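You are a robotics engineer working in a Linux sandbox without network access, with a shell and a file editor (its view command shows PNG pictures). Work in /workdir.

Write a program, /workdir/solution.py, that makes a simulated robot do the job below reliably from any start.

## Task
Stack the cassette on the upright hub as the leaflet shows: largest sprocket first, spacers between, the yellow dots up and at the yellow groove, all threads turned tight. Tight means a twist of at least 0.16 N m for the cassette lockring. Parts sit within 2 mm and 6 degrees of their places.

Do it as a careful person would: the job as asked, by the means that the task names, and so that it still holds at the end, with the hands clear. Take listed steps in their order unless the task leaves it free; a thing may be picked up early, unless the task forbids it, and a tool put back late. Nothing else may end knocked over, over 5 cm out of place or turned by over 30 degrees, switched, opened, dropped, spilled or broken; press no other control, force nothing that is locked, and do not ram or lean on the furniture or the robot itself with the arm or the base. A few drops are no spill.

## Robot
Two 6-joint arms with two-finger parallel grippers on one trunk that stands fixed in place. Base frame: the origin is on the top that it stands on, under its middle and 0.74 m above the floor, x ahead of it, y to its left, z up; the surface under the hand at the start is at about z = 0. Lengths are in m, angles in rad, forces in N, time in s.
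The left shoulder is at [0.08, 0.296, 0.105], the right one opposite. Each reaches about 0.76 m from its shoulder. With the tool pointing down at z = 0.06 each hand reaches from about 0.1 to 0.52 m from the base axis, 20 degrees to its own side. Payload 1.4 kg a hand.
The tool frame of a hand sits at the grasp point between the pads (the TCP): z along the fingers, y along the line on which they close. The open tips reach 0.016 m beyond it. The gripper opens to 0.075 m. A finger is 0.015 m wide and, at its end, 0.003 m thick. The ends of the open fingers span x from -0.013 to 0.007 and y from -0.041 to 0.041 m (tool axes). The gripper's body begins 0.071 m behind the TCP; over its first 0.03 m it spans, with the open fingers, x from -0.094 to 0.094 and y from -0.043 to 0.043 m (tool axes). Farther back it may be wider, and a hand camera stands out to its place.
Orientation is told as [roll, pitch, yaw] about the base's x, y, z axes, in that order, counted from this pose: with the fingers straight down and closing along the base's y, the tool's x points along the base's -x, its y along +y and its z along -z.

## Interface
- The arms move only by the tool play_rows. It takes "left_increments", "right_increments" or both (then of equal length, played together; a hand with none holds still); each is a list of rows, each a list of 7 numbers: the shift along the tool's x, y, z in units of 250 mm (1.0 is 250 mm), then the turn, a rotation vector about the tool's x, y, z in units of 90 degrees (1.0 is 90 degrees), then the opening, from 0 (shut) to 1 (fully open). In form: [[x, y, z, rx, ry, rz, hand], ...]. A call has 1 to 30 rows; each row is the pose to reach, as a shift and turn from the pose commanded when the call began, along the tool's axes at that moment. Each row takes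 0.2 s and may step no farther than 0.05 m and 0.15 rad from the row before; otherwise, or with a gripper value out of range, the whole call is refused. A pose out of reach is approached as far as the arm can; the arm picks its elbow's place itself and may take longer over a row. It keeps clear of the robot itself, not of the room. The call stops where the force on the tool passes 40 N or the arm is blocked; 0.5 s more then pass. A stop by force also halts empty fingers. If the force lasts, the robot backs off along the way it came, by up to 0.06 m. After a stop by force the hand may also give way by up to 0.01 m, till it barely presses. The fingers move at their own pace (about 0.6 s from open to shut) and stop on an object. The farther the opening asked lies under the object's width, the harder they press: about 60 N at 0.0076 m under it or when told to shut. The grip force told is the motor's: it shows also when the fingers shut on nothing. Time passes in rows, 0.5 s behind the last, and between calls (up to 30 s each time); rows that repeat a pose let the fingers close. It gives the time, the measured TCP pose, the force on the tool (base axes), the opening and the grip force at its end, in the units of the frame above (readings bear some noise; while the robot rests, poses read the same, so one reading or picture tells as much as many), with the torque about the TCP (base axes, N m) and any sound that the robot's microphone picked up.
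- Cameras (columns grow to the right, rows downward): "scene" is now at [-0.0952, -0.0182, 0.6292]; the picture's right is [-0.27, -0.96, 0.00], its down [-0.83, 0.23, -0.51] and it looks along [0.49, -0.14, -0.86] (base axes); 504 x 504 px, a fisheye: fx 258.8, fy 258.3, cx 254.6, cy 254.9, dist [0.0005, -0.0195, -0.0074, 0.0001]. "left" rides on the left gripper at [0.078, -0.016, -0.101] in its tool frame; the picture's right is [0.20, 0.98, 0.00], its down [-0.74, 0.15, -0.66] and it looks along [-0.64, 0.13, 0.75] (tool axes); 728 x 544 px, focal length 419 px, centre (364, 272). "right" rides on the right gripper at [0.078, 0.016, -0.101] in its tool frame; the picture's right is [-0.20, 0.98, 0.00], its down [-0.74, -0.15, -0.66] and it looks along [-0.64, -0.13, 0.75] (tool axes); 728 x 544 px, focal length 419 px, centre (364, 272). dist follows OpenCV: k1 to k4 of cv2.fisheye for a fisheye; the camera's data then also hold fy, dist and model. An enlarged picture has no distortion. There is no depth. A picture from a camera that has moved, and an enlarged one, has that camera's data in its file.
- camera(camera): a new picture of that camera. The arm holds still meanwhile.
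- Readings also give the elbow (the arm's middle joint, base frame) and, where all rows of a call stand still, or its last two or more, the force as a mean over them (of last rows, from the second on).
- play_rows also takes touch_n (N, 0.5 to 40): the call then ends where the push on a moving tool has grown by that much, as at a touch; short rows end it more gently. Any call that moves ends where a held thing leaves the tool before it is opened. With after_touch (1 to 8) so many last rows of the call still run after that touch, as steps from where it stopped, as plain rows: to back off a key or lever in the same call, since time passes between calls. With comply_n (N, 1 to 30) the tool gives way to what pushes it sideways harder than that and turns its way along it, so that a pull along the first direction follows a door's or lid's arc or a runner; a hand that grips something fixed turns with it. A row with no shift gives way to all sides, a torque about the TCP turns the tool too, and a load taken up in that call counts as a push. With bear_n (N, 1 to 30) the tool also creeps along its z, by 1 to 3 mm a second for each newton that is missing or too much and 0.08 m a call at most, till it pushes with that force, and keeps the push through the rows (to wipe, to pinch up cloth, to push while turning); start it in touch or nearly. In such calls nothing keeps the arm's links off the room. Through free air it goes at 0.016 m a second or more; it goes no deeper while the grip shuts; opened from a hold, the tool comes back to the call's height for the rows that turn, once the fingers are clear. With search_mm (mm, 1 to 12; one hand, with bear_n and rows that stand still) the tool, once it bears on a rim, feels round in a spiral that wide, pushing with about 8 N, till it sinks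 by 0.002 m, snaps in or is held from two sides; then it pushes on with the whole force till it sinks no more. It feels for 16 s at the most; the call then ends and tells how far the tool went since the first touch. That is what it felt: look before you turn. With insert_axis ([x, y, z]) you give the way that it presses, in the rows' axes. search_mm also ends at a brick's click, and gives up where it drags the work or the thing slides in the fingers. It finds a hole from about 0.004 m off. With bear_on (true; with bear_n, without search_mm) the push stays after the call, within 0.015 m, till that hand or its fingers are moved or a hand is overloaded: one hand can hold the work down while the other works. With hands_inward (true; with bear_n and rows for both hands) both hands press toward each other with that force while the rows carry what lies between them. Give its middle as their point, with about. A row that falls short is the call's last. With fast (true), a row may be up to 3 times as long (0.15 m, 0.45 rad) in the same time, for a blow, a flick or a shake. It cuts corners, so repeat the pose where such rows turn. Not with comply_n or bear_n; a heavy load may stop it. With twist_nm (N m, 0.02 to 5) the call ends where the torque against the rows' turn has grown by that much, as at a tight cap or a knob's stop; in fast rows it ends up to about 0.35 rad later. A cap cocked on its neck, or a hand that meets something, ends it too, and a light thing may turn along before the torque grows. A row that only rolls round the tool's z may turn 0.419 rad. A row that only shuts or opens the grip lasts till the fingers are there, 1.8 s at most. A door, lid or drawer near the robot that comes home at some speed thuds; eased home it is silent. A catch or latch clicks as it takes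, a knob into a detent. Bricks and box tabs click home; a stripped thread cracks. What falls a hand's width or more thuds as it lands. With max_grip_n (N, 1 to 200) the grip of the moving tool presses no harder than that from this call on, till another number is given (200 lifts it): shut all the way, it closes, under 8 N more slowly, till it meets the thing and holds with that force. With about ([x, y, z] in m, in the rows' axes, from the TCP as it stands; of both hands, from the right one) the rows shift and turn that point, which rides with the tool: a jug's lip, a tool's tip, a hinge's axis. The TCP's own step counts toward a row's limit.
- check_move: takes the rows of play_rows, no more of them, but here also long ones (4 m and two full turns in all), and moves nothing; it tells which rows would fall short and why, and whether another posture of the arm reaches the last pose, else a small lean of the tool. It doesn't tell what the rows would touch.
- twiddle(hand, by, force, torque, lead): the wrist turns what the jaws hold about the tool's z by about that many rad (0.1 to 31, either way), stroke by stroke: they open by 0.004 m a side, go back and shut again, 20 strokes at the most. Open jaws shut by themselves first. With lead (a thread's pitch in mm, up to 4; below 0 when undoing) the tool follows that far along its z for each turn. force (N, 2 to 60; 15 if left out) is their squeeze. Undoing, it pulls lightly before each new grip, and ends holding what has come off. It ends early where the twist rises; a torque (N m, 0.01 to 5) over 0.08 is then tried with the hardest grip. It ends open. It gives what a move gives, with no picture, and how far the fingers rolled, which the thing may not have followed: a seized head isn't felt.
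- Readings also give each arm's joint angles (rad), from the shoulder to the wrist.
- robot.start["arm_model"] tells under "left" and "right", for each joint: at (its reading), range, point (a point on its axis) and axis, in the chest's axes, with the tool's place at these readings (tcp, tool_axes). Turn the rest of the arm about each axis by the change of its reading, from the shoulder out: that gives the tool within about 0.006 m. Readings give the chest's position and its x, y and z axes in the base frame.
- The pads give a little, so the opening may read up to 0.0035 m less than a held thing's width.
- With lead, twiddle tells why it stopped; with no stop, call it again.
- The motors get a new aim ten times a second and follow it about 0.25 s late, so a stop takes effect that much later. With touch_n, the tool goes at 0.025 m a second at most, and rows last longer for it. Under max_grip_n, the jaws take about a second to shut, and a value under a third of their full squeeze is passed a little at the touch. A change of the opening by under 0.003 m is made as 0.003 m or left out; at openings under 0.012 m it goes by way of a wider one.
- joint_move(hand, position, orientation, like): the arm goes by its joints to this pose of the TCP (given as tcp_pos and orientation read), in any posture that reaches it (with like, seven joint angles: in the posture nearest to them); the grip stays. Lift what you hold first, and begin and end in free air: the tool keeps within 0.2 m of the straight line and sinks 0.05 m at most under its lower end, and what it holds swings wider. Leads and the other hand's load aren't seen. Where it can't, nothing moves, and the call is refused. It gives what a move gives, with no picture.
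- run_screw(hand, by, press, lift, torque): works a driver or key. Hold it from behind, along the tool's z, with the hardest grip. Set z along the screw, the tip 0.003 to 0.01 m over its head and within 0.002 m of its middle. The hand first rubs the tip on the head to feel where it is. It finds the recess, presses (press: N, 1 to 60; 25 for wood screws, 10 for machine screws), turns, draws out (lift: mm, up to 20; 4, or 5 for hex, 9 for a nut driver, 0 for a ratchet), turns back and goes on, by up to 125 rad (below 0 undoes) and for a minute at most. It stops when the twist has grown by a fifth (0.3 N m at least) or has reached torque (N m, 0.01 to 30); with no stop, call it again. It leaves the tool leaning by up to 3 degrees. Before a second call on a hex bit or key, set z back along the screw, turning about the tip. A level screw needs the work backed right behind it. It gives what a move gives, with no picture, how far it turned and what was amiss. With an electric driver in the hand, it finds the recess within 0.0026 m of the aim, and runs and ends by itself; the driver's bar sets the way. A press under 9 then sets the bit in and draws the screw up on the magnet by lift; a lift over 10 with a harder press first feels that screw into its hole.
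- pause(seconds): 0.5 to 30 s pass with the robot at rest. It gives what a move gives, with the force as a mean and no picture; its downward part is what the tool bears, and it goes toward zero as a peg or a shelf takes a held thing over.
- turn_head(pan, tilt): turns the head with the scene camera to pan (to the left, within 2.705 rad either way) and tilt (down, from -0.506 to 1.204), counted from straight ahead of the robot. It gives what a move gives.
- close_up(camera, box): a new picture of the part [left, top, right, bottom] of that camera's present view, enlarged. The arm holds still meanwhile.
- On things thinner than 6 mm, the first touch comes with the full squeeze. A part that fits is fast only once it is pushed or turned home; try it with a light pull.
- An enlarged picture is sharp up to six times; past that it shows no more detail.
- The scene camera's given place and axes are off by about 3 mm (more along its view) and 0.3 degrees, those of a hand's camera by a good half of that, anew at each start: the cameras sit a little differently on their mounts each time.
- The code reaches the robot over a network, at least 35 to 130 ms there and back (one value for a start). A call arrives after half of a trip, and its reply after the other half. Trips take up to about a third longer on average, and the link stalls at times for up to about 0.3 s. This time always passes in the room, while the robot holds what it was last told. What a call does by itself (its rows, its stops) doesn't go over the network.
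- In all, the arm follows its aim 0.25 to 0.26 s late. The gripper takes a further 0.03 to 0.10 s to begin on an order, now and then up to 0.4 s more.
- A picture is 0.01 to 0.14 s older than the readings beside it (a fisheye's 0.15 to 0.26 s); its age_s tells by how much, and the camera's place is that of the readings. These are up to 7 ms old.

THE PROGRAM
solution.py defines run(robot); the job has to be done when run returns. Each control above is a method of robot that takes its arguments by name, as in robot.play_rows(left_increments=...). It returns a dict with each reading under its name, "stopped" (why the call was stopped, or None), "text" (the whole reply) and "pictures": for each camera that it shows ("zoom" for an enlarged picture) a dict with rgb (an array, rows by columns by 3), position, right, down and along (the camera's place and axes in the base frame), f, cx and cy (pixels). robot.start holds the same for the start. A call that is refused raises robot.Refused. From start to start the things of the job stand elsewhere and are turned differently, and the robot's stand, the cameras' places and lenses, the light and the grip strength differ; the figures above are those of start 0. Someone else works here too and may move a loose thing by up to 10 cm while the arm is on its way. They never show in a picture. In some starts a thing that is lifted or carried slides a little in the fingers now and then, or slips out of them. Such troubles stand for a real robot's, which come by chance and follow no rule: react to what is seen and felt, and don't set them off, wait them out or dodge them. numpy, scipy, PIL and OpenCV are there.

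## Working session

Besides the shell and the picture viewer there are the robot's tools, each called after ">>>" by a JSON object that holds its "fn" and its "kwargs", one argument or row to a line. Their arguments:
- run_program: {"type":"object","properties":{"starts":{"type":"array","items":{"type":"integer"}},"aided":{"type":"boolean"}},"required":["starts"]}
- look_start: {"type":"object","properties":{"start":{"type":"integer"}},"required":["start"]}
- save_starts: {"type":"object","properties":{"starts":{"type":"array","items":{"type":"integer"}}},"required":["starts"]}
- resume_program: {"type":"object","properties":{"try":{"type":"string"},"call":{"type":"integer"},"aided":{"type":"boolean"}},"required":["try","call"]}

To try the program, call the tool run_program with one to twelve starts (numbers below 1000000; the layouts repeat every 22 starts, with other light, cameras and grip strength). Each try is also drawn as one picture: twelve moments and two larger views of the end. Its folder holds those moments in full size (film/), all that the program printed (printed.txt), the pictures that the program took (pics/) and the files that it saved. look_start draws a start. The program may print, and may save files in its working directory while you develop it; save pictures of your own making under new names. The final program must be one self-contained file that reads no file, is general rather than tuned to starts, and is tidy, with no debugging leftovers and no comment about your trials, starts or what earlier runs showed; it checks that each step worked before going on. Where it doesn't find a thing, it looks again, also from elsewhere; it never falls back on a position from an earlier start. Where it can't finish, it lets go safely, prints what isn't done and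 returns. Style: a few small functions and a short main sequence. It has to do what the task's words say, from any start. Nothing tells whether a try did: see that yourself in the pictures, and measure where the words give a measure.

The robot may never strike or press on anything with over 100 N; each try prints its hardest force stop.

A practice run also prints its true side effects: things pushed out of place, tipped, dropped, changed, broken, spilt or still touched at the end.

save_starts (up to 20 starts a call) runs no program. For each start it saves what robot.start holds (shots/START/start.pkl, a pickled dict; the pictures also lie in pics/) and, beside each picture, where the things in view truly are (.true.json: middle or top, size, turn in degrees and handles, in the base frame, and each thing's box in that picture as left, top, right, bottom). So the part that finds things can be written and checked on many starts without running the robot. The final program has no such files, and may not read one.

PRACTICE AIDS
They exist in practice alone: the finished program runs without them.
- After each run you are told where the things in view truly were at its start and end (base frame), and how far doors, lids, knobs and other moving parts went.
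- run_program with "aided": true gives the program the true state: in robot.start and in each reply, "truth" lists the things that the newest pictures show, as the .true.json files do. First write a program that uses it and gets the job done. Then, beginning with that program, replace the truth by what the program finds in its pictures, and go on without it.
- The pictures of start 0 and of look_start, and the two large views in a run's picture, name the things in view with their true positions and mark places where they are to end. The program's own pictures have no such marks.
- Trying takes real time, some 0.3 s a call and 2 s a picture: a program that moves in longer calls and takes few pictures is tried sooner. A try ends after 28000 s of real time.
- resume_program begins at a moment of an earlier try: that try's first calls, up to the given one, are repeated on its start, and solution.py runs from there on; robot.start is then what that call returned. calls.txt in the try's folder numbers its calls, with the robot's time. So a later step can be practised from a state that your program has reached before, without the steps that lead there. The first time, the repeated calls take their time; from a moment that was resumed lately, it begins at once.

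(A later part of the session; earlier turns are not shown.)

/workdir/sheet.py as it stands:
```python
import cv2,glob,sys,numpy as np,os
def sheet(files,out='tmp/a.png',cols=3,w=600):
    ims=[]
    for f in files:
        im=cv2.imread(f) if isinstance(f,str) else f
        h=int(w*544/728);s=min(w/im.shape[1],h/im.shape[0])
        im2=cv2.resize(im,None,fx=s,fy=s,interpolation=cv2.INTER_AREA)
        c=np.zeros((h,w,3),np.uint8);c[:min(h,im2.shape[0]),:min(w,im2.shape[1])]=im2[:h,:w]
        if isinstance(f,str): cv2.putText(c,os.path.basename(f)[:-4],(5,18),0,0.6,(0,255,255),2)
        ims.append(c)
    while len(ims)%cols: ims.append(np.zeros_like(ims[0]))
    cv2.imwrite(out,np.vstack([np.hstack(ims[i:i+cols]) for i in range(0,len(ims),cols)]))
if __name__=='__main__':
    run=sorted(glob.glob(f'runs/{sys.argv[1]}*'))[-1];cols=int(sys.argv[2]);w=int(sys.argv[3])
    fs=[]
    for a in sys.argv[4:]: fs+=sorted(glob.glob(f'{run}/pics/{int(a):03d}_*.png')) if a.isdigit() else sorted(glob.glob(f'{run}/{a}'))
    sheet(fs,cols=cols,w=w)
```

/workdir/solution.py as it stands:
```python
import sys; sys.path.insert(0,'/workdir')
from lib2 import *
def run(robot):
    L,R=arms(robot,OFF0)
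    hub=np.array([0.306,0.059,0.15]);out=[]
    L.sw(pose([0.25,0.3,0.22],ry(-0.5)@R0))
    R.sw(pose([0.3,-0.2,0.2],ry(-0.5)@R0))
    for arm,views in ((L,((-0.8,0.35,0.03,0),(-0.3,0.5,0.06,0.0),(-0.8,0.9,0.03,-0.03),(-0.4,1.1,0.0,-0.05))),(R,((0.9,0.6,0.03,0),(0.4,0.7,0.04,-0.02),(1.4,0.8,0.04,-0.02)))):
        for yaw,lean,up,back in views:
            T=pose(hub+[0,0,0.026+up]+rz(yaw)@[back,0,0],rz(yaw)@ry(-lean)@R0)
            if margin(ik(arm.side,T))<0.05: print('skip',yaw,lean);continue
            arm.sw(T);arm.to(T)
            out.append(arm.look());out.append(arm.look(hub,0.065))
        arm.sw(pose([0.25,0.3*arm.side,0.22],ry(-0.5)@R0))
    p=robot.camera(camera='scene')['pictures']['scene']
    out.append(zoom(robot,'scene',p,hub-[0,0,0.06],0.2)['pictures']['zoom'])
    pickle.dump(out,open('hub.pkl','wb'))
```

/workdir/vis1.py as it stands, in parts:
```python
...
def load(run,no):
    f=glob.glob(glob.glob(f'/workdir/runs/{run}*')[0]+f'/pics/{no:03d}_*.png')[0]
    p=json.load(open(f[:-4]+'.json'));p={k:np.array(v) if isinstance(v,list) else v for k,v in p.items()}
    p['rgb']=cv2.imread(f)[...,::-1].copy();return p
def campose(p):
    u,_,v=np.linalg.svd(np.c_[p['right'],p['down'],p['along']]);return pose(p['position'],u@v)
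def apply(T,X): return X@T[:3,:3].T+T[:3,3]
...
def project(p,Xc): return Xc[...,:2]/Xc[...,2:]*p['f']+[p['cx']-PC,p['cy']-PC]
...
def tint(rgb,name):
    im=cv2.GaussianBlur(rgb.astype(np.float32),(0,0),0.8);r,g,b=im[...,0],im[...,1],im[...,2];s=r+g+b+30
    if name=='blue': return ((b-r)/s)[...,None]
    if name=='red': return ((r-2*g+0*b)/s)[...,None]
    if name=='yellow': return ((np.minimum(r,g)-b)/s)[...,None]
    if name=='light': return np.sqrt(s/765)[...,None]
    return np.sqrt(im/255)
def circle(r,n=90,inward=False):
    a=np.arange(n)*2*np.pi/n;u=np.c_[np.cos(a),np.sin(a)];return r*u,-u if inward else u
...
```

View /workdir/start0/pics/000_scene.png

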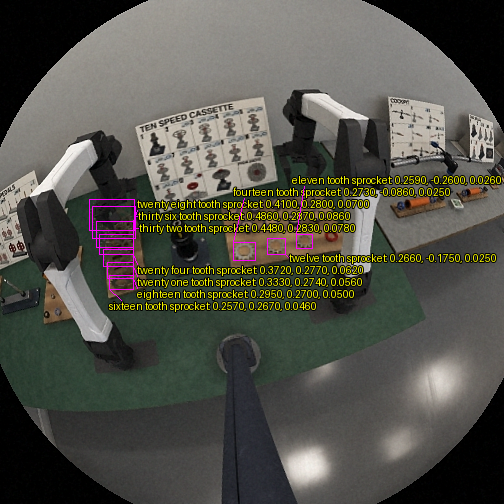

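View /workdir/tmp/a.png

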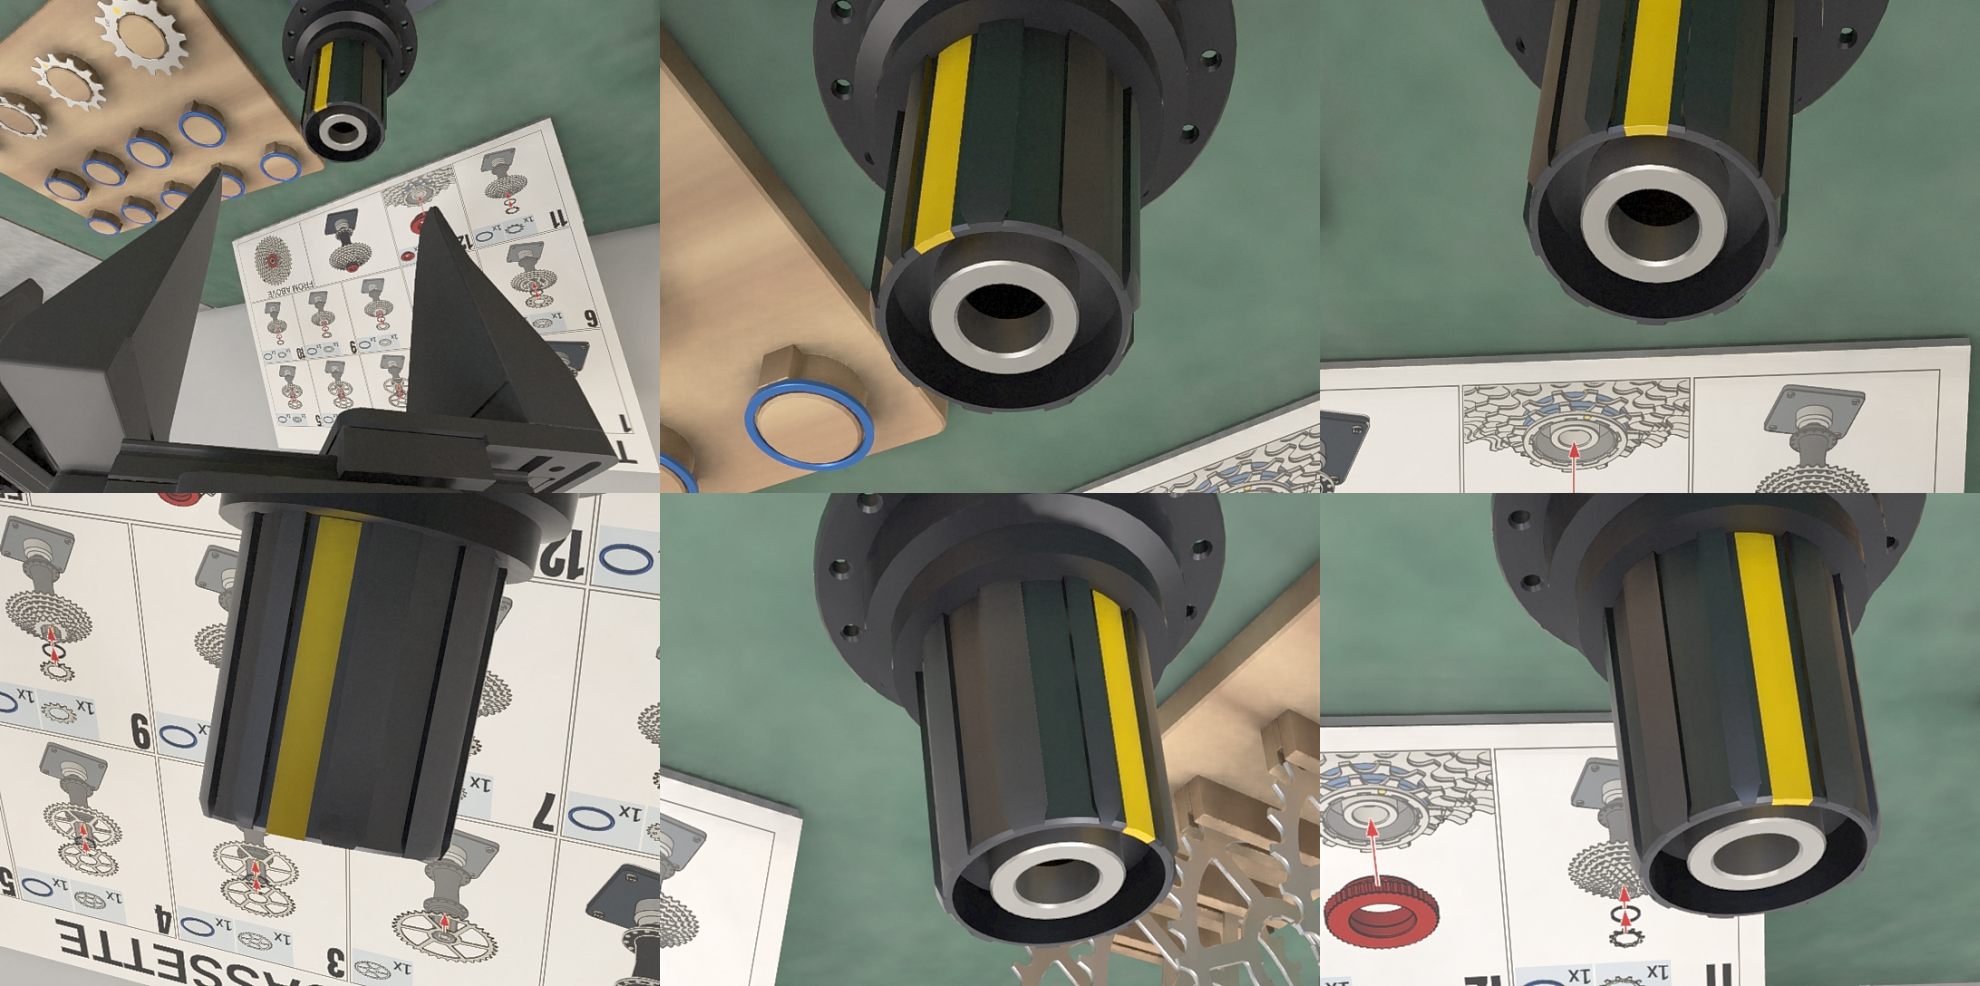

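```bash
cd /workdir && cat > tmp/h1.py <<'E'
import sys; sys.path.insert(0,'/workdir')
from lib2 import *
from sheet import sheet
pics=pickle.load(open('runs/010_start0/hub.pkl','rb'))
# cap ellipse detection
rays=[]
for i in (1,3,5,9,11,13):
    p=pics[i];im=p['rgb'].astype(float)
    g=(im.min(2)>140).astype(np.uint8)
    cs,hi=cv2.findContours(g,cv2.RETR_CCOMP,cv2.CHAIN_APPROX_NONE)
    for c,h in zip(cs,hi[0]):
        if h[2]>=0 and 300<len(c)<600:
            e=cv2.fitEllipse(c);ar=cv2.contourArea(c)/(np.pi*e[1][0]*e[1][1]/4)
            if abs(ar-1)<0.02:
                d=campose(p)[:3,:3]@np.r_[(np.array(e[0])+0.5-[p['cx'],p['cy']])/p['f'],1]
                rays.append((i,p['position'],d/np.linalg.norm(d),e,p['f']));print(i,e)
for sel in (lambda i:i<8,lambda i:i>8,lambda i:True):
    A=0;b=0
    for i,o,d,e,f in rays:
        if sel(i): M=np.eye(3)-np.outer(d,d);A=A+M;b=b+M@o
    X=np.linalg.lstsq(A,b,rcond=None)[0];print(X)
    for i,o,d,e,f in rays:
        if sel(i): print(i,np.linalg.norm(np.cross(d,X-o))*1000,max(e[1])/2/f*((X-o)@pics[i]['along'])*1000)
E
python tmp/h1.py
```

```text
9 ((438.46832275390625, 427.2417907714844), (80.96208190917969, 144.32574462890625), 81.24937438964844)
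11 ((481.6584777832031, 398.04364013671875), (73.52792358398438, 149.2457275390625), 79.17521667480469)
13 ((375.26007080078125, 406.09344482421875), (60.05971145629883, 141.33828735351562), 81.52507019042969)Traceback (most recent call last):
  File "/workdir/tmp/h1.py", line 21, in <module>
    X=np.linalg.lstsq(A,b,rcond=None)[0];print(X)
      ~~~~~~~~~~~~~~~^^^^^^^^^^^^^^^^
    _assert_2d(a, b)
    ~~~~~~~~~~^^^^^^
    raise LinAlgError('%d-dimensional array given. Array must be '
            'two-dimensional' % a.ndim)
numpy.linalg.LinAlgError: 0-dimensional array given. Array must be two-dimensional
```

```bash
cd /workdir && sed -i 's/300<len(c)<600/300<len(c)<700/; s/im.min(2)>140/im.min(2)>125/; s/abs(ar-1)<0.02/abs(ar-1)<0.03/' tmp/h1.py && python - <<'E'
import pickle
pics=pickle.load(open('/workdir/runs/010_start0/hub.pkl','rb'))
for p in pics: print(p['rgb'].shape,p['f'],p['position'])
E
python tmp/h1.py
```

```text
(544, 728, 3) 418.6 [0.21963103 0.12455427 0.27541518]
(544, 728, 3) 1305.0 [0.21963103 0.12455427 0.27541518]
(544, 728, 3) 418.6 [0.19006973 0.07835208 0.28658428]
(544, 728, 3) 1327.7 [0.19006973 0.07835208 0.28658428]
(544, 728, 3) 418.6 [0.18443099 0.16027118 0.20825537]
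(544, 728, 3) 1304.9 [0.18443099 0.16027118 0.20825537]
(544, 728, 3) 418.6 [0.13855862 0.11301101 0.15333287]
(544, 728, 3) 1423.2 [0.13855862 0.11301101 0.15333287]
(544, 728, 3) 418.6 [ 0.21802798 -0.02777979  0.24675515]
(544, 728, 3) 1215.0 [ 0.21802798 -0.02777979  0.24675515]
(544, 728, 3) 418.6 [0.1683985  0.01789037 0.24349674]
(544, 728, 3) 1318.5 [0.1683985  0.01789037 0.24349674]
(544, 728, 3) 418.6 [ 0.26520156 -0.08216656  0.23129461]
(544, 728, 3) 1277.8 [ 0.26520156 -0.08216656  0.23129461]
(504, 504, 3) 1530.0 [-0.0952 -0.0182  0.6292]
9 ((438.2464904785156, 427.1171875), (81.4101333618164, 145.63424682617188), 81.60468292236328)
11 ((481.74517822265625, 397.8630065917969), (74.00779724121094, 150.8875274658203), 79.17472076416016)
13 ((375.3157653808594, 406.0972900390625), (60.28497314453125, 142.58766174316406), 81.58235931396484)Traceback (most recent call last):
  File "/workdir/tmp/h1.py", line 21, in <module>
    X=np.linalg.lstsq(A,b,rcond=None)[0];print(X)
      ~~~~~~~~~~~~~~~^^^^^^^^^^^^^^^^
    _assert_2d(a, b)
    ~~~~~~~~~~^^^^^^
    raise LinAlgError('%d-dimensional array given. Array must be '
            'two-dimensional' % a.ndim)
numpy.linalg.LinAlgError: 0-dimensional array given. Array must be two-dimensional
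```

```bash
cd /workdir && cat > tmp/h2.py <<'E'
import sys; sys.path.insert(0,'/workdir')
from lib2 import *
from sheet import sheet
from scipy.optimize import least_squares
pics=pickle.load(open('runs/010_start0/hub.pkl','rb'))
def ray(p,uv):
    d=campose(p)[:3,:3]@np.r_[(np.array(uv)+0.5-[p['cx'],p['cy']])/p['f'],1];return d/np.linalg.norm(d)
def pj(p,X): return project(p,apply(inv(campose(p)),np.atleast_2d(X)))
data={}
for i in (1,3,5,7,9,11,13):
    p=pics[i];im=p['rgb'].astype(float)
    y=tint(p['rgb'],'yellow')[...,0]
    m=(y>0.2).astype(np.uint8)
    n,lab,st,_=cv2.connectedComponentsWithStats(m);k=1+np.argmax(st[1:,4]);m=(lab==k).astype(np.uint8)
    c=max(cv2.findContours(m,cv2.RETR_EXTERNAL,cv2.CHAIN_APPROX_NONE)[0],key=len)
    print(i,cv2.approxPolyDP(c,2.0,True).reshape(-1,2).tolist())
    g=(im.min(2)>120).astype(np.uint8)
    cs,hi=cv2.findContours(g,cv2.RETR_CCOMP,cv2.CHAIN_APPROX_NONE)
    for c,h in zip(cs,hi[0]):
        if 150<len(c)<700:
            e=cv2.fitEllipse(c);ar=cv2.contourArea(c)/(np.pi*e[1][0]*e[1][1]/4)
            if abs(ar-1)<0.03: print('   ',np.round(e[0],1),np.round(e[1],1),h[2]>=0)
E
python tmp/h2.py; python - <<'E'
import cv2,pickle,numpy as np
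pics=pickle.load(open('/workdir/runs/010_start0/hub.pkl','rb'))
a=(255*(pics[7]['rgb'][...,::-1]/255)**0.5).astype(np.uint8);b=(255*(pics[3]['rgb'][...,::-1]/255)**0.5).astype(np.uint8)
cv2.imwrite('/workdir/tmp/a.png',cv2.resize(np.hstack([a[:,150:650],b[:,150:650]]),None,fx=1.8,fy=1.8,interpolation=cv2.INTER_CUBIC))
E
```

```text
1 [[341, 38], [321, 48], [307, 59], [279, 268], [286, 279], [321, 265], [324, 260], [320, 250], [343, 56]]
3 [[351, 0], [334, 132], [336, 146], [339, 150], [381, 150], [387, 120], [399, 0]]
5 [[369, 0], [348, 0], [331, 10], [278, 332], [279, 341], [285, 346], [316, 344], [314, 334]]
    [378.5 375.5] [ 47.7 151. ] True
    [379. 376.] [ 27.4 107.3] False
7 [[361, 25], [354, 27], [346, 64], [294, 373], [334, 381], [398, 38], [394, 31]]
9 [[479, 106], [479, 131], [515, 364], [511, 375], [537, 387], [546, 380], [508, 127], [500, 118]]
    [438.2 427.1] [ 81.5 145.9] True
    [437.7 428.3] [ 50.2 100.1] False
11 [[458, 42], [459, 69], [497, 330], [500, 334], [499, 345], [537, 345], [543, 337], [544, 330], [501, 50], [496, 44]]
    [481.6 397.8] [ 74.2 151.1] True
    [481.2 398.2] [ 45.4 101.3] False
13 [[452, 103], [449, 104], [486, 347], [487, 374], [479, 381], [489, 393], [494, 393], [499, 390], [461, 131]]
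    [375.3 406.1] [ 60.3 143. ] True
    [375.3 406.5] [36.2 95.5] False
```

View /workdir/tmp/a.png

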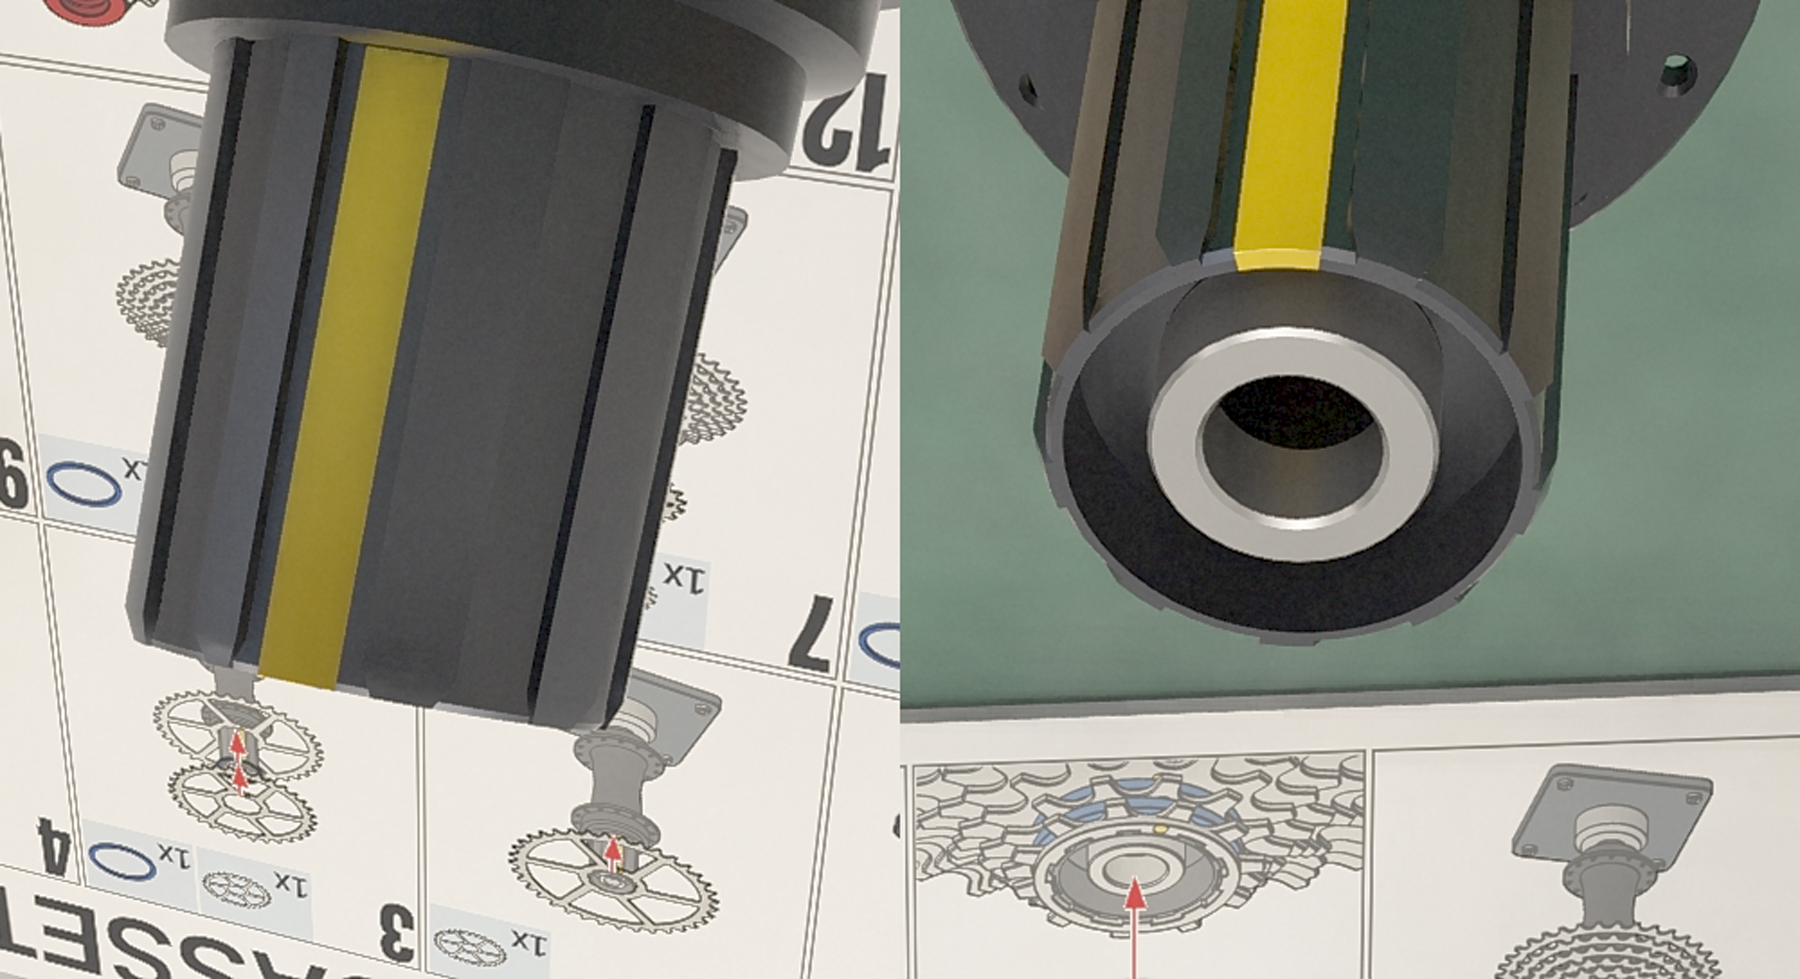

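```bash
cd /workdir && cat > tmp/h3.py <<'E'
import sys; sys.path.insert(0,'/workdir')
from lib2 import *
from sheet import sheet
from scipy.optimize import least_squares
pics=pickle.load(open('runs/010_start0/hub.pkl','rb'))
def ray(p,uv):
    d=campose(p)[:3,:3]@np.r_[(np.array(uv)+0.5-[p['cx'],p['cy']])/p['f'],1];return d/np.linalg.norm(d)
def pj(p,X): return project(p,apply(inv(campose(p)),np.atleast_2d(X)))
def tri(obs):
    A=0;b=0
    for i,uv in obs.items():
        d=ray(pics[i],uv);M=np.eye(3)-np.outer(d,d);A=A+M;b=b+M@pics[i]['position']
    X=np.linalg.solve(A,b);print(X*1000,[round(np.linalg.norm(np.cross(ray(pics[i],uv),X-pics[i]['position']))*1000,2) for i,uv in obs.items()]);return X
def s(x,y,k=0): return ((x-900*k)/1.8+150-.2,y/1.8-.2)
c=tri({9:(438.2,427.1),11:(481.6,397.8),13:(375.3,406.1)})
cl=tri({3:s(1293,444,1),5:(378.5,375.5),1:((1004-660)*728/660,316*728/660)})
c=tri({9:(438.2,427.1),11:(481.6,397.8),13:(375.3,406.1),3:s(1293,444,1),5:(378.5,375.5),1:((1004-660)*728/660,316*728/660)})
for i,d in ((9,145.9),(11,151.1),(13,143),(5,151),(3,291/1.8)): print(i,d/2/pics[i]['f']*((c-pics[i]['position'])@pics[i]['along'])*1000)
print('stripe top');a=tri({1:(279,268),3:s(1234,250,1),7:s(258,673),5:(278,334)});b=tri({1:(320,252),3:s(1323,248,1),7:s(334,689),5:(314,336)})
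print('stripe bottom');a2=tri({1:(307,59),7:s(364,45),9:(479,106),11:(458,42)});b2=tri({1:(345,38),7:s(448,58),9:(508,119),11:(499,46)})
print((a+b)/2-c,(a2+b2)/2-c,np.linalg.norm(a-b))
E
python tmp/h3.py
```

```text
[311.8273  73.3888 163.9372] [np.float64(0.39), np.float64(0.33), np.float64(0.55)]
[308.6231  60.2475 161.4515] [np.float64(0.22), np.float64(0.57), np.float64(0.38)]
[304.6987  64.9711 167.3696] [np.float64(2.67), np.float64(5.23), np.float64(4.85), np.float64(4.36), np.float64(3.88), np.float64(1.85)]
9 8.589530411185207
11 8.855136835540723
13 8.742210077025105
5 8.789186527779165
3 9.172038347127286
stripe top
[292.583   57.6386 162.5235] [np.float64(0.37), np.float64(0.29), np.float64(0.84), np.float64(0.83)]
[292.8213  62.8101 162.745 ] [np.float64(0.2), np.float64(0.29), np.float64(0.87), np.float64(0.72)]
stripe bottom
[288.0322  63.3824 132.6692] [np.float64(2.36), np.float64(7.49), np.float64(4.06), np.float64(4.7)]
[288.1925  68.272  132.4659] [np.float64(2.26), np.float64(7.22), np.float64(3.51), np.float64(4.71)]
[-0.012  -0.0047 -0.0047] [-0.0166  0.0009 -0.0348] 0.005181703970688079
```

```bash
cd /workdir && cat tmp/c2.py; cat runs/009_start0/solution.py; python tmp/c2.py | head -60
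```

```text
import sys; sys.path.insert(0,'/workdir')
from vis1 import *
from scipy.optimize import least_squares
def diff(A,B): return np.r_[(B[:3,3]-A[:3,3])*1000,np.degrees(rotvec(B[:3,:3]@A[:3,:3].T))]
out=pickle.load(open('tmp/cal.pkl','rb'))
def grav(side,q):
    F=frames(side,q);M=[(1,F[1]@[.13,0,.05,1],1.0),(0,F[0]@[0,0,.13,1],1.2),(2,F[2]@[.05,0,.03,1],.45),(3,F[3]@[.02,0,0,1],.4),(4,F[4]@[-.044,0,-.09,1],.7)]
    tau=np.zeros(6)
    for j,(f,ax) in enumerate(((0,1),(1,1),(2,1),(3,2),(3,0))):
        for l,p,m in M:
            if l>=j: tau[j+1]+=np.cross(p[:3]-F[f][:3,3],[0,0,-9.8*m])@F[f][:3,ax]
    return tau
for s,(B0,res) in out.items():
  for h,side in (('right',-1),('left',1)):
    R=[r for r in res if r[0]==h]
    if len(R)<8: continue
    for mode in ('off','off+g','off+g+b','off+sign'):
        def f(x,full=False):
            o=[];E=[]
            for _,Tr,Tt,dq,C,Ct,J in R:
                q=ik(side,Tr);g=grav(side,q)
                d=x[:6]+('g' in mode.split('+'))*x[18:24]*g+('b' in mode.split('+'))*x[24:30]*np.sign(dq)+('sign' in mode)*x[18:24]*np.tanh(g/0.05)
                Cp=twist(x[6:12])@fk(side,q+d)@inv(Tr)@C@twist(x[12:18])
                E.append(diff(Ct@inv(C)@Tr,Cp@inv(C)@Tr));o.append(E[-1]/[.5,.5,.5,.15,.15,.15])
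            if full: return np.array(E)
            return np.r_[np.concatenate(o),x[:6]/0.1,x[6:9]/0.001,x[9:12]/[0.001,.001,.008],x[12:15]/0.002,x[15:18]/0.003,x[18:]/0.02]
        x=least_squares(f,np.zeros(30),loss='soft_l1').x
        print(s,h,mode,'rms',f(x,True).std(0).round(2),'off',np.degrees(x[:6]).round(1),'cam',(x[12:15]*1000).round(1),'g',np.degrees(x[18:24]).round(2),'b',np.degrees(x[24:]).round(2))
import sys; sys.path.insert(0,'/workdir')
from vis1 import *
def run(robot):
    rng=np.random.default_rng(1)
    A=Arm(robot,'right');B=Arm(robot,'left')
    th={t['name']:t for t in robot.start['truth']};t=th['fourteen tooth sprocket']
    B0=pose([*t['centre'][:2],0],rz(np.radians(t['yaw'])))
    log=[]
    B.swing(pose([0.25,0.35,0.25],ry(-0.6)@R0))
    for arm in (A,B):
        tg=apply(B0,np.array([0.1 if arm is A else 0.04,0.11,0.027]))
        n=0
        for it in range(20000):
            az=np.arctan2(tg[1]-0.3*arm.side,tg[0]-0.06)
            R=rz(az+rng.uniform(-1,1))@ry(-rng.uniform(0,1.5))@R0@rz(rng.uniform(-1.8,1.8))
            d=R@np.array([-0.3,0,0.95]);
            if d[2]>-0.45: continue
            cam=tg-d*rng.uniform(0.2,0.35);T=pose(cam-R@[0.078,-0.016*arm.side,-0.101],R)
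            q=ik(arm.side,T)
            if margin(q)<0.1 or T[2,3]<(0.12 if arm is A else 0.22): continue
            q0=ik(arm.side,arm.cmd)
            Fs=[frames(arm.side,q0+(q-q0)*k) for k in np.linspace(0.1,1,10)]
            if any(F[-1][0,3]>0.45 or F[-1][2,3]<(0.11 if arm is A else 0.21) or F[-2][0,3]<0.13 or (arm is A and F[-1][1,3]>-0.03) for F in Fs): continue
            arm.swing(T);arm.go(T)
            r=robot.camera(camera=arm.h);p=r['pictures'][arm.h]
            log.append((arm.h,p,arm.T,arm.r[arm.h+'_joint angles'],arm.F,ik(arm.side,T)-q0));n+=1
            if n==(22 if arm is A else 14): break
        if arm is A: A.swing(pose([0.25,-0.5,0.2],rz(-0.6)@ry(-0.6)@R0))
    pickle.dump((B0,log),open('cal.pkl','wb'))
0 right off rms [0.46 0.37 0.22 0.11 0.18 0.1 ] off [ 0.9  0.4 -0.8 -0.1 -0.1  7.2] cam [ 1.3  0.1 -0.1] g [0. 0. 0. 0. 0. 0.] b [0. 0. 0. 0. 0. 0.]
0 right off+g rms [0.35 0.38 0.27 0.13 0.13 0.09] off [ 1.1  0.6 -1.2 -0.4 -0.1  7.3] cam [ 1.2 -0.7  0.8] g [ 0.   -0.02  0.04  0.29 -0.02  0.  ] b [0. 0. 0. 0. 0. 0.]
0 right off+g+b rms [0.34 0.33 0.24 0.13 0.13 0.08] off [ 1.1  0.8 -1.  -0.4 -0.1  7.3] cam [ 1.2 -0.6  0.6] g [-0.   -0.04  0.01  0.28  0.04 -0.  ] b [-0.03  0.06 -0.01  0.    0.03 -0.03]
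0 right off+sign rms [0.38 0.36 0.22 0.09 0.18 0.08] off [ 0.8  0.5 -0.7 -0.5 -0.1  7.2] cam [ 1.3 -0.1  0.2] g [ 0.    0.02 -0.03  0.36  0.07  0.  ] b [0. 0. 0. 0. 0. 0.]
0 left off rms [0.71 0.55 0.65 0.06 0.17 0.13] off [-1.  -0.3  0.4 -0.3  1.2 -4.7] cam [ 0.1 -0.8  4.1] g [0. 0. 0. 0. 0. 0.] b [0. 0. 0. 0. 0. 0.]
0 left off+g rms [0.71 0.55 0.64 0.04 0.16 0.13] off [-1.  -0.4 -0.1 -0.2  1.2 -4.7] cam [ 0.1 -1.3  4.6] g [ 0.    0.01  0.07 -0.    0.55  0.  ] b [0. 0. 0. 0. 0. 0.]
0 left off+g+b rms [0.4  0.14 0.63 0.05 0.13 0.07] off [-1.  -0.6 -0.3 -0.2  1.3 -4.7] cam [-0.1 -0.6  3.3] g [-0.    0.05  0.14 -0.37  0.64 -0.  ] b [-0.15 -0.03 -0.   -0.   -0.05  0.01]
0 left off+sign rms [0.71 0.56 0.64 0.04 0.15 0.13] off [-1.  -0.3  0.4 -0.3  1.2 -4.7] cam [ 0.1 -1.1  4.5] g [ 0.   -0.01  0.02 -0.01  0.08  0.  ] b [0. 0. 0. 0. 0. 0.]
9 right off rms [0.62 0.5  0.31 0.1  0.25 0.14] off [-0.1 -0.4 -0.1  1.  -0.7  3. ] cam [ 0.6  0.3 -1.4] g [0. 0. 0. 0. 0. 0.] b [0. 0. 0. 0. 0. 0.]
9 right off+g rms [0.47 0.51 0.25 0.13 0.16 0.11] off [ 0.1 -0.1  0.   0.7 -0.7  3.1] cam [ 0.4 -1.3  0.1] g [ 0.   -0.03 -0.04  0.55  0.49  0.  ] b [0. 0. 0. 0. 0. 0.]
9 right off+g+b rms [0.48 0.36 0.25 0.12 0.16 0.07] off [ 0.1 -0.  -0.2  0.7 -0.7  3.1] cam [ 0.4 -1.3 -0.1] g [ 0.   -0.03 -0.02  0.49  0.48  0.  ] b [-0.1  -0.01  0.01 -0.01 -0.01 -0.01]
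9 right off+sign rms [0.44 0.51 0.25 0.11 0.24 0.11] off [-0.1 -0.3 -0.1  0.8 -0.7  3.1] cam [ 0.5 -0.2 -0.9] g [-0.   -0.05 -0.    0.24  0.12  0.  ] b [0. 0. 0. 0. 0. 0.]
9 left off rms [0.8  0.47 0.45 0.04 0.21 0.09] off [-1.3  0.3 -0.1 -1.1  0.1 -1.3] cam [ 0.5 -0.9  1.5] g [0. 0. 0. 0. 0. 0.] b [0. 0. 0. 0. 0. 0.]
9 left off+g rms [0.79 0.47 0.46 0.05 0.18 0.09] off [-1.2 -0.1  0.1 -1.1  0.1 -1.3] cam [ 0.5 -1.1  1.7] g [ 0.    0.03 -0.01 -0.02  0.57  0.  ] b [0. 0. 0. 0. 0. 0.]
9 left off+g+b rms [0.53 0.27 0.51 0.05 0.15 0.07] off [-1.4  0.3 -1.  -1.3  0.1 -1.1] cam [ 0.8 -0.7  1.2] g [-0.    0.01  0.17  0.11  0.75  0.  ] b [-0.11 -0.   -0.02  0.   -0.02 -0.02]
9 left off+sign rms [0.77 0.44 0.46 0.07 0.17 0.08] off [-1.2  0.1 -0.1 -1.   0.1 -1.2] cam [ 0.4 -1.5  2.1] g [ 0.    0.01 -0.   -0.04  0.11  0.  ] b [0. 0. 0. 0. 0. 0.]
17 right off rms [0.36 0.45 0.23 0.08 0.18 0.11] off [ 1.   0.1  0.1 -1.1 -1.1 -0.9] cam [ 0.5 -1.1 -1.9] g [0. 0. 0. 0. 0. 0.] b [0. 0. 0. 0. 0. 0.]
17 right off+g rms [0.29 0.46 0.24 0.09 0.15 0.11] off [ 1.2  0.2  0.6 -1.3 -1.1 -0.8] cam [ 0.5 -1.4 -1.5] g [-0.   -0.02 -0.1   0.32 -0.19  0.  ] b [0. 0. 0. 0. 0. 0.]
17 right off+g+b rms [0.29 0.23 0.22 0.09 0.14 0.08] off [ 1.2  0.5  0.6 -1.3 -1.1 -0.8] cam [ 0.4 -1.5 -1.6] g [-0.   -0.03 -0.1   0.29  0.11 -0.  ] b [-0.08  0.04  0.02  0.    0.02 -0.01]
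17 right off+sign rms [0.36 0.45 0.23 0.09 0.18 0.11] off [ 1.   0.1  0.1 -1.1 -1.1 -0.9] cam [ 0.5 -1.  -1.9] g [ 0.    0.    0.    0.01 -0.02  0.  ] b [0. 0. 0. 0. 0. 0.]
17 left off rms [0.73 1.   0.88 0.12 0.15 0.16] off [-2.1  0.1  0.2 -1.8  0.7  4.9] cam [-0.6  3.5  1.2] g [0. 0. 0. 0. 0. 0.] b [0. 0. 0. 0. 0. 0.]
17 left off+g rms [0.78 0.96 0.89 0.11 0.13 0.16] off [-2.2  0.6 -1.5 -1.1  0.7  4.9] cam [-0.6  2.7  2. ] g [-0.   -0.03  0.21 -0.4   0.74  0.  ] b [0. 0. 0. 0. 0. 0.]
17 left off+g+b rms [0.66 0.55 0.74 0.09 0.1  0.08] off [-2.   0.1 -0.8 -1.3  0.8  4.8] cam [-1.5  2.8  0.3] g [-0.   -0.01  0.18 -0.36  0.83  0.  ] b [-0.15 -0.04 -0.06 -0.04 -0.12  0.02]
17 left off+sign rms [0.74 0.92 0.84 0.11 0.15 0.16] off [-2.  -0.1  0.2 -1.5  0.8  4.9] cam [-0.7  2.8  1.8] g [-0.   -0.    0.01 -0.06  0.14  0.  ] b [0. 0. 0. 0. 0. 0.]
```

```bash
cd /workdir && cat tmp/c1.py; cat tmp/plan1.py
```

```text
import sys; sys.path.insert(0,'/workdir')
from vis1 import *
from scipy.optimize import minimize
loops=[]
for c in SP:
    for r,i in ((0.02025,False),(0.0176,True)):
        P,N=circle(r,40,i);loops.append((P+c,N))
def e(eye):
    X,D,N=prism(loops,0.0283,0.026)(eye)
    inner=(np.arange(len(X))//40)%2==1
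    k=~(inner&(X[:,2]<0.027));return X[k],D[k],N[k]
RING=np.vstack([np.c_[circle(0.019,16)[0]+c,np.full(16,0.028)] for c in SP])
out={}
for s in (0,9,17):
    B0,log=pickle.load(open(f'runs/009_start{s}/cal.pkl','rb'));res=[]
    for h,p,Tr,q,F,dq in log:
        C=campose(p);m=(tint(p['rgb'],'blue')[...,0]>0.17).astype(np.uint8)
        dt=cv2.distanceTransform(1-m,cv2.DIST_L2,3);best=[]
        rng=np.random.default_rng(0)
        xs=rng.normal(size=(4000,6))*[.004,.004,.004,.035,.035,.08]
        for x in xs:
            Cc=Tr@twist(x)@inv(Tr)@C;uv=project(p,apply(inv(Cc)@B0,RING)).round().astype(int)
            ok=(uv>=0).all(1)&(uv<[728,544]).all(1);best.append(np.exp(-dt[uv[ok,1],uv[ok,0]]/5).sum())
        cands=[]
        for i in np.argsort(best)[-3:]:
            Cc=Tr@twist(xs[i])@inv(Tr)@C
            T,info=fit([(p,Cc,'blue',e)],B0,[.02,.02,.02,.1,.1,.1],(0.008,0.005,0.003,0.002,0.001))
            cands.append((info['inl'],B0@inv(T)@Cc,info))
        inl,Ct,info=max(cands,key=lambda c:c[0])
        Tt=Ct@inv(C)@Tr
        x=untwist(inv(Tr)@Tt)*[1e3,1e3,1e3,57.3,57.3,57.3]
        if s==0: print(s,h,inl,x.round(1),np.round(q,1),info['sd'][[2,3]].round(2))
        if inl>0.25: res.append((h,Tr,Tt,dq,C,Ct,info['J'][info['good']]))
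    out[s]=(B0,res)
pickle.dump(out,open('tmp/cal.pkl','wb'))
import sys; sys.path.insert(0,'/workdir')
from lib1 import *
L=pickle.load(open('tmp/layouts.pkl','rb'))
RAD=np.array([149,133,117,101,89,77,69])/2000
def balls(side,q):
    F=frames(side,q);B=[]
    def add(T,pts,r):
        for p in pts: B.append([*(T[:3,:3]@np.array(p)+T[:3,3]),r])
    add(F[0],[(0,0,z) for z in (0.07,0.14,0.2,0.264)],0.045)
    add(F[1],[(x,0,0.06) for x in (0.03,0.09,0.14,0.19,0.245)],0.038)
    add(F[2],[(0.04,0,0.02),(0.074,0,0.065)],0.042)
    T=F[4]
    add(T,[(-0.044,0,z) for z in (-0.12,-0.15,-0.18)],0.032)
    add(T,[(x,y,-0.085) for x in (-0.075,-0.043,-0.012) for y in (-0.026,0.026)],0.024)
    add(T,[(0.085,-0.016*side,-0.112)],0.026);add(T,[(0.03,-0.008*side,-0.115)],0.012)
    add(T,[(-0.012,0,-0.045),(-0.04,0,-0.05)],0.024)
    return np.array(B)
def disc(B,c,n,R,half=0.001):
    d=B[:,:3]-c;a=d@n;r=np.linalg.norm(d-np.outer(a,n),axis=1)
    return (np.hypot(np.maximum(r-R,0),np.maximum(abs(a)-half,0))-B[:,3]).min()
Z=np.array([0,0,1.])
def clear(side,q,lay,k,at_hub):
    B=balls(side,q);hub=lay['hub']
    a=np.radians(lay['ryaw']-90);n=np.array([np.cos(a),np.sin(a),0])
    c={}
    c['table']=(B[:,2]-B[:,3]).min()-0.012
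    c['pole']=disc(B,np.array([-0.075,0,0.3]),Z,0.035,0.3)
    c['hub']=disc(B,np.array([*hub[:2],0.08]),Z,0.03,0.08)
    if k: c['stack']=disc(B,np.array([*hub[:2],0.123]),Z,0.075)
    for j in range(k+1,7):
        p=lay['s36']+(lay['s16']-lay['s36'])*j/6;p[2]=0.012+RAD[j]
        c[f'r{j}']=disc(B,p,n,RAD[j])
    c['otherbase']=disc(B,np.array([0.06,-0.3*side,0.1]),Z,0.06,0.1)
    m=min(c,key=c.get);return c[m],m
def option(lay,k,side,flip,phi):
    a=np.radians(lay['ryaw']-90);n=np.array([np.cos(a),np.sin(a),0])
    p=lay['s36']+(lay['s16']-lay['s36'])*k/6;p[2]=0.012+RAD[k]
    # part frame: z = dot face normal, x = toward dot
    P=pose(p,np.c_[Z,np.cross(-n,Z),-n]);H=pose([*lay['hub'][:2],0.17],rz(np.pi))
    u=np.array([np.cos(phi),np.sin(phi),0]);y=flip*Z
    G=pose(u*(RAD[k]+0.016-0.012),np.c_[np.cross(y,-u),y,-u])
    Ts=[P@G,shift(P@G,[0,0,0.03]),H@G,shift(H@G,[0,0,-0.04+0.004*k]),shift(H@G,[0,0,-0.04+0.004*k])@pose([0,0,-0.03])]
    ms=[];cs=[]
    for i,T in enumerate(Ts):
        q=ik(side,T);ms.append(margin(q))
        if ms[-1]<0: return -1,None
        cs.append(clear(side,q,lay,k,i>1))
    c=min(cs);return min(min(ms)/10,c[0]),(round(min(ms),2),int(np.argmin(ms)),round(c[0],3),c[1],cs.index(c))
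if __name__=='__main__':
  for s,lay in L.items():
    out=[]
    for k in range(7):
        best=max(((option(lay,k,side,flip,np.radians(phi)),side,flip,phi) for side in (1,-1) for flip in (1,-1) for phi in range(-80,81,5)),key=lambda x:x[0][0])
        out.append(f"{'LR'[best[1]<0]}{'+-'[best[2]<0]}{best[3]:3d} {best[0][0]*1000:4.0f}"+(f" {best[0][1]}" if 0.012>best[0][0]>-1 else ''))
    print(s,lay['hub'][:2],' | '.join(out).replace('np.float64',''))
```

```bash
cd /workdir && sed -e "s/for mode in ('off','off+g','off+g+b','off+sign')/for mode in ('off',)/" -e "s/'g',np.degrees(x\[18:24\]).round(2),'b',np.degrees(x\[24:\]).round(2)/'gauge',(x[6:9]*1000).round(1),np.degrees(x[9:12]).round(2),np.degrees(x[15:18]).round(2),B0[:3,3]/" tmp/c2.py > tmp/c3.py && python tmp/c3.py; python - <<'E'
import sys; sys.path.insert(0,'/workdir')
from lib2 import *
pics=pickle.load(open('runs/010_start0/hub.pkl','rb'))
p=pics[-1];im=p['rgb'][...,::-1].copy()
for X,c in (([.3118,.0734,.1639],(0,0,255)),([.3086,.0602,.1615],(0,255,0))):
    uv=project(p,apply(inv(campose(p)),np.array([X])))[0];cv2.circle(im,tuple(int(v) for v in uv),3,c,-1)
cv2.imwrite('tmp/a.png',im)
E
```

```text
0 right off rms [0.46 0.37 0.22 0.11 0.18 0.1 ] off [ 0.9  0.4 -0.8 -0.1 -0.1  7.2] cam [ 1.3  0.1 -0.1] gauge [-0.2 -3.1 -2. ] [-0.13 -0.12 -1.22] [-0.12 -0.05 -0.07] [ 0.273 -0.086  0.   ]
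0 left off rms [0.71 0.55 0.65 0.06 0.17 0.13] off [-1.  -0.3  0.4 -0.3  1.2 -4.7] cam [ 0.1 -0.8  4.1] gauge [-0.3  0.3 -0.6] [ 0.03 -0.03  0.92] [0.08 0.08 0.06] [ 0.273 -0.086  0.   ]
9 right off rms [0.62 0.5  0.31 0.1  0.25 0.14] off [-0.1 -0.4 -0.1  1.  -0.7  3. ] cam [ 0.6  0.3 -1.4] gauge [ 0.6 -2.6 -2.6] [-0.02  0.04  0.59] [0.1  0.07 0.05] [ 0.206 -0.063  0.   ]
9 left off rms [0.8  0.47 0.45 0.04 0.21 0.09] off [-1.3  0.3 -0.1 -1.1  0.1 -1.3] cam [ 0.5 -0.9  1.5] gauge [-0.7 -2.9  0.1] [ 0.07 -0.05  1.77] [ 0.13 -0.11 -0.11] [ 0.206 -0.063  0.   ]
17 right off rms [0.36 0.45 0.23 0.08 0.18 0.11] off [ 1.   0.1  0.1 -1.1 -1.1 -0.9] cam [ 0.5 -1.1 -1.9] gauge [-0.6  2.3 -0.1] [-0.04 -0.34 -0.74] [-0.01  0.   -0.01] [ 0.284 -0.101  0.   ]
17 left off rms [0.73 1.   0.88 0.12 0.15 0.16] off [-2.1  0.1  0.2 -1.8  0.7  4.9] cam [-0.6  3.5  1.2] gauge [-0.7 -2.9  0.1] [ 0.03 -0.02  1.96] [0.4  0.05 0.06] [ 0.284 -0.101  0.   ]
```

View /workdir/tmp/a.png

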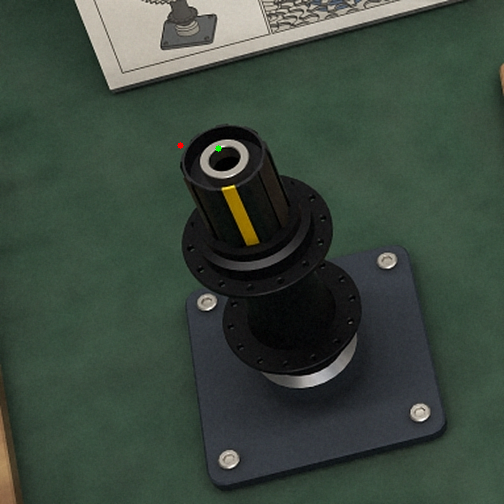

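```bash
cd /workdir
ls runs/006_start0/pics | tr '\n' ' '; python sheet.py 006 2 900 34 35 33 36; python - <<'E'
import json
for t in json.load(open('/workdir/shots/0/pics/000_scene.true.json')): print(t)
E
```

```text
000_left.json 000_left.png 000_right.json 000_right.png 000_scene.json 000_scene.png 004_right.json 004_right.png 005_zoom.json 005_zoom.png 008_right.json 008_right.png 009_zoom.json 009_zoom.png 010_zoom.json 010_zoom.png 011_zoom.json 011_zoom.png 013_right.json 013_right.png 014_zoom.json 014_zoom.png 017_right.json 017_right.png 018_zoom.json 018_zoom.png 019_zoom.json 019_zoom.png 020_zoom.json 020_zoom.png 024_right.json 024_right.png 025_zoom.json 025_zoom.png 027_right.json 027_right.png 029_right.json 029_right.png 030_zoom.json 030_zoom.png 034_left.json 034_left.png 035_zoom.json 035_zoom.png 040_right.json 040_right.png 041_scene.json 041_scene.png 042_zoom.json 042_zoom.png 044_zoom.json 044_zoom.png time_s
things
```

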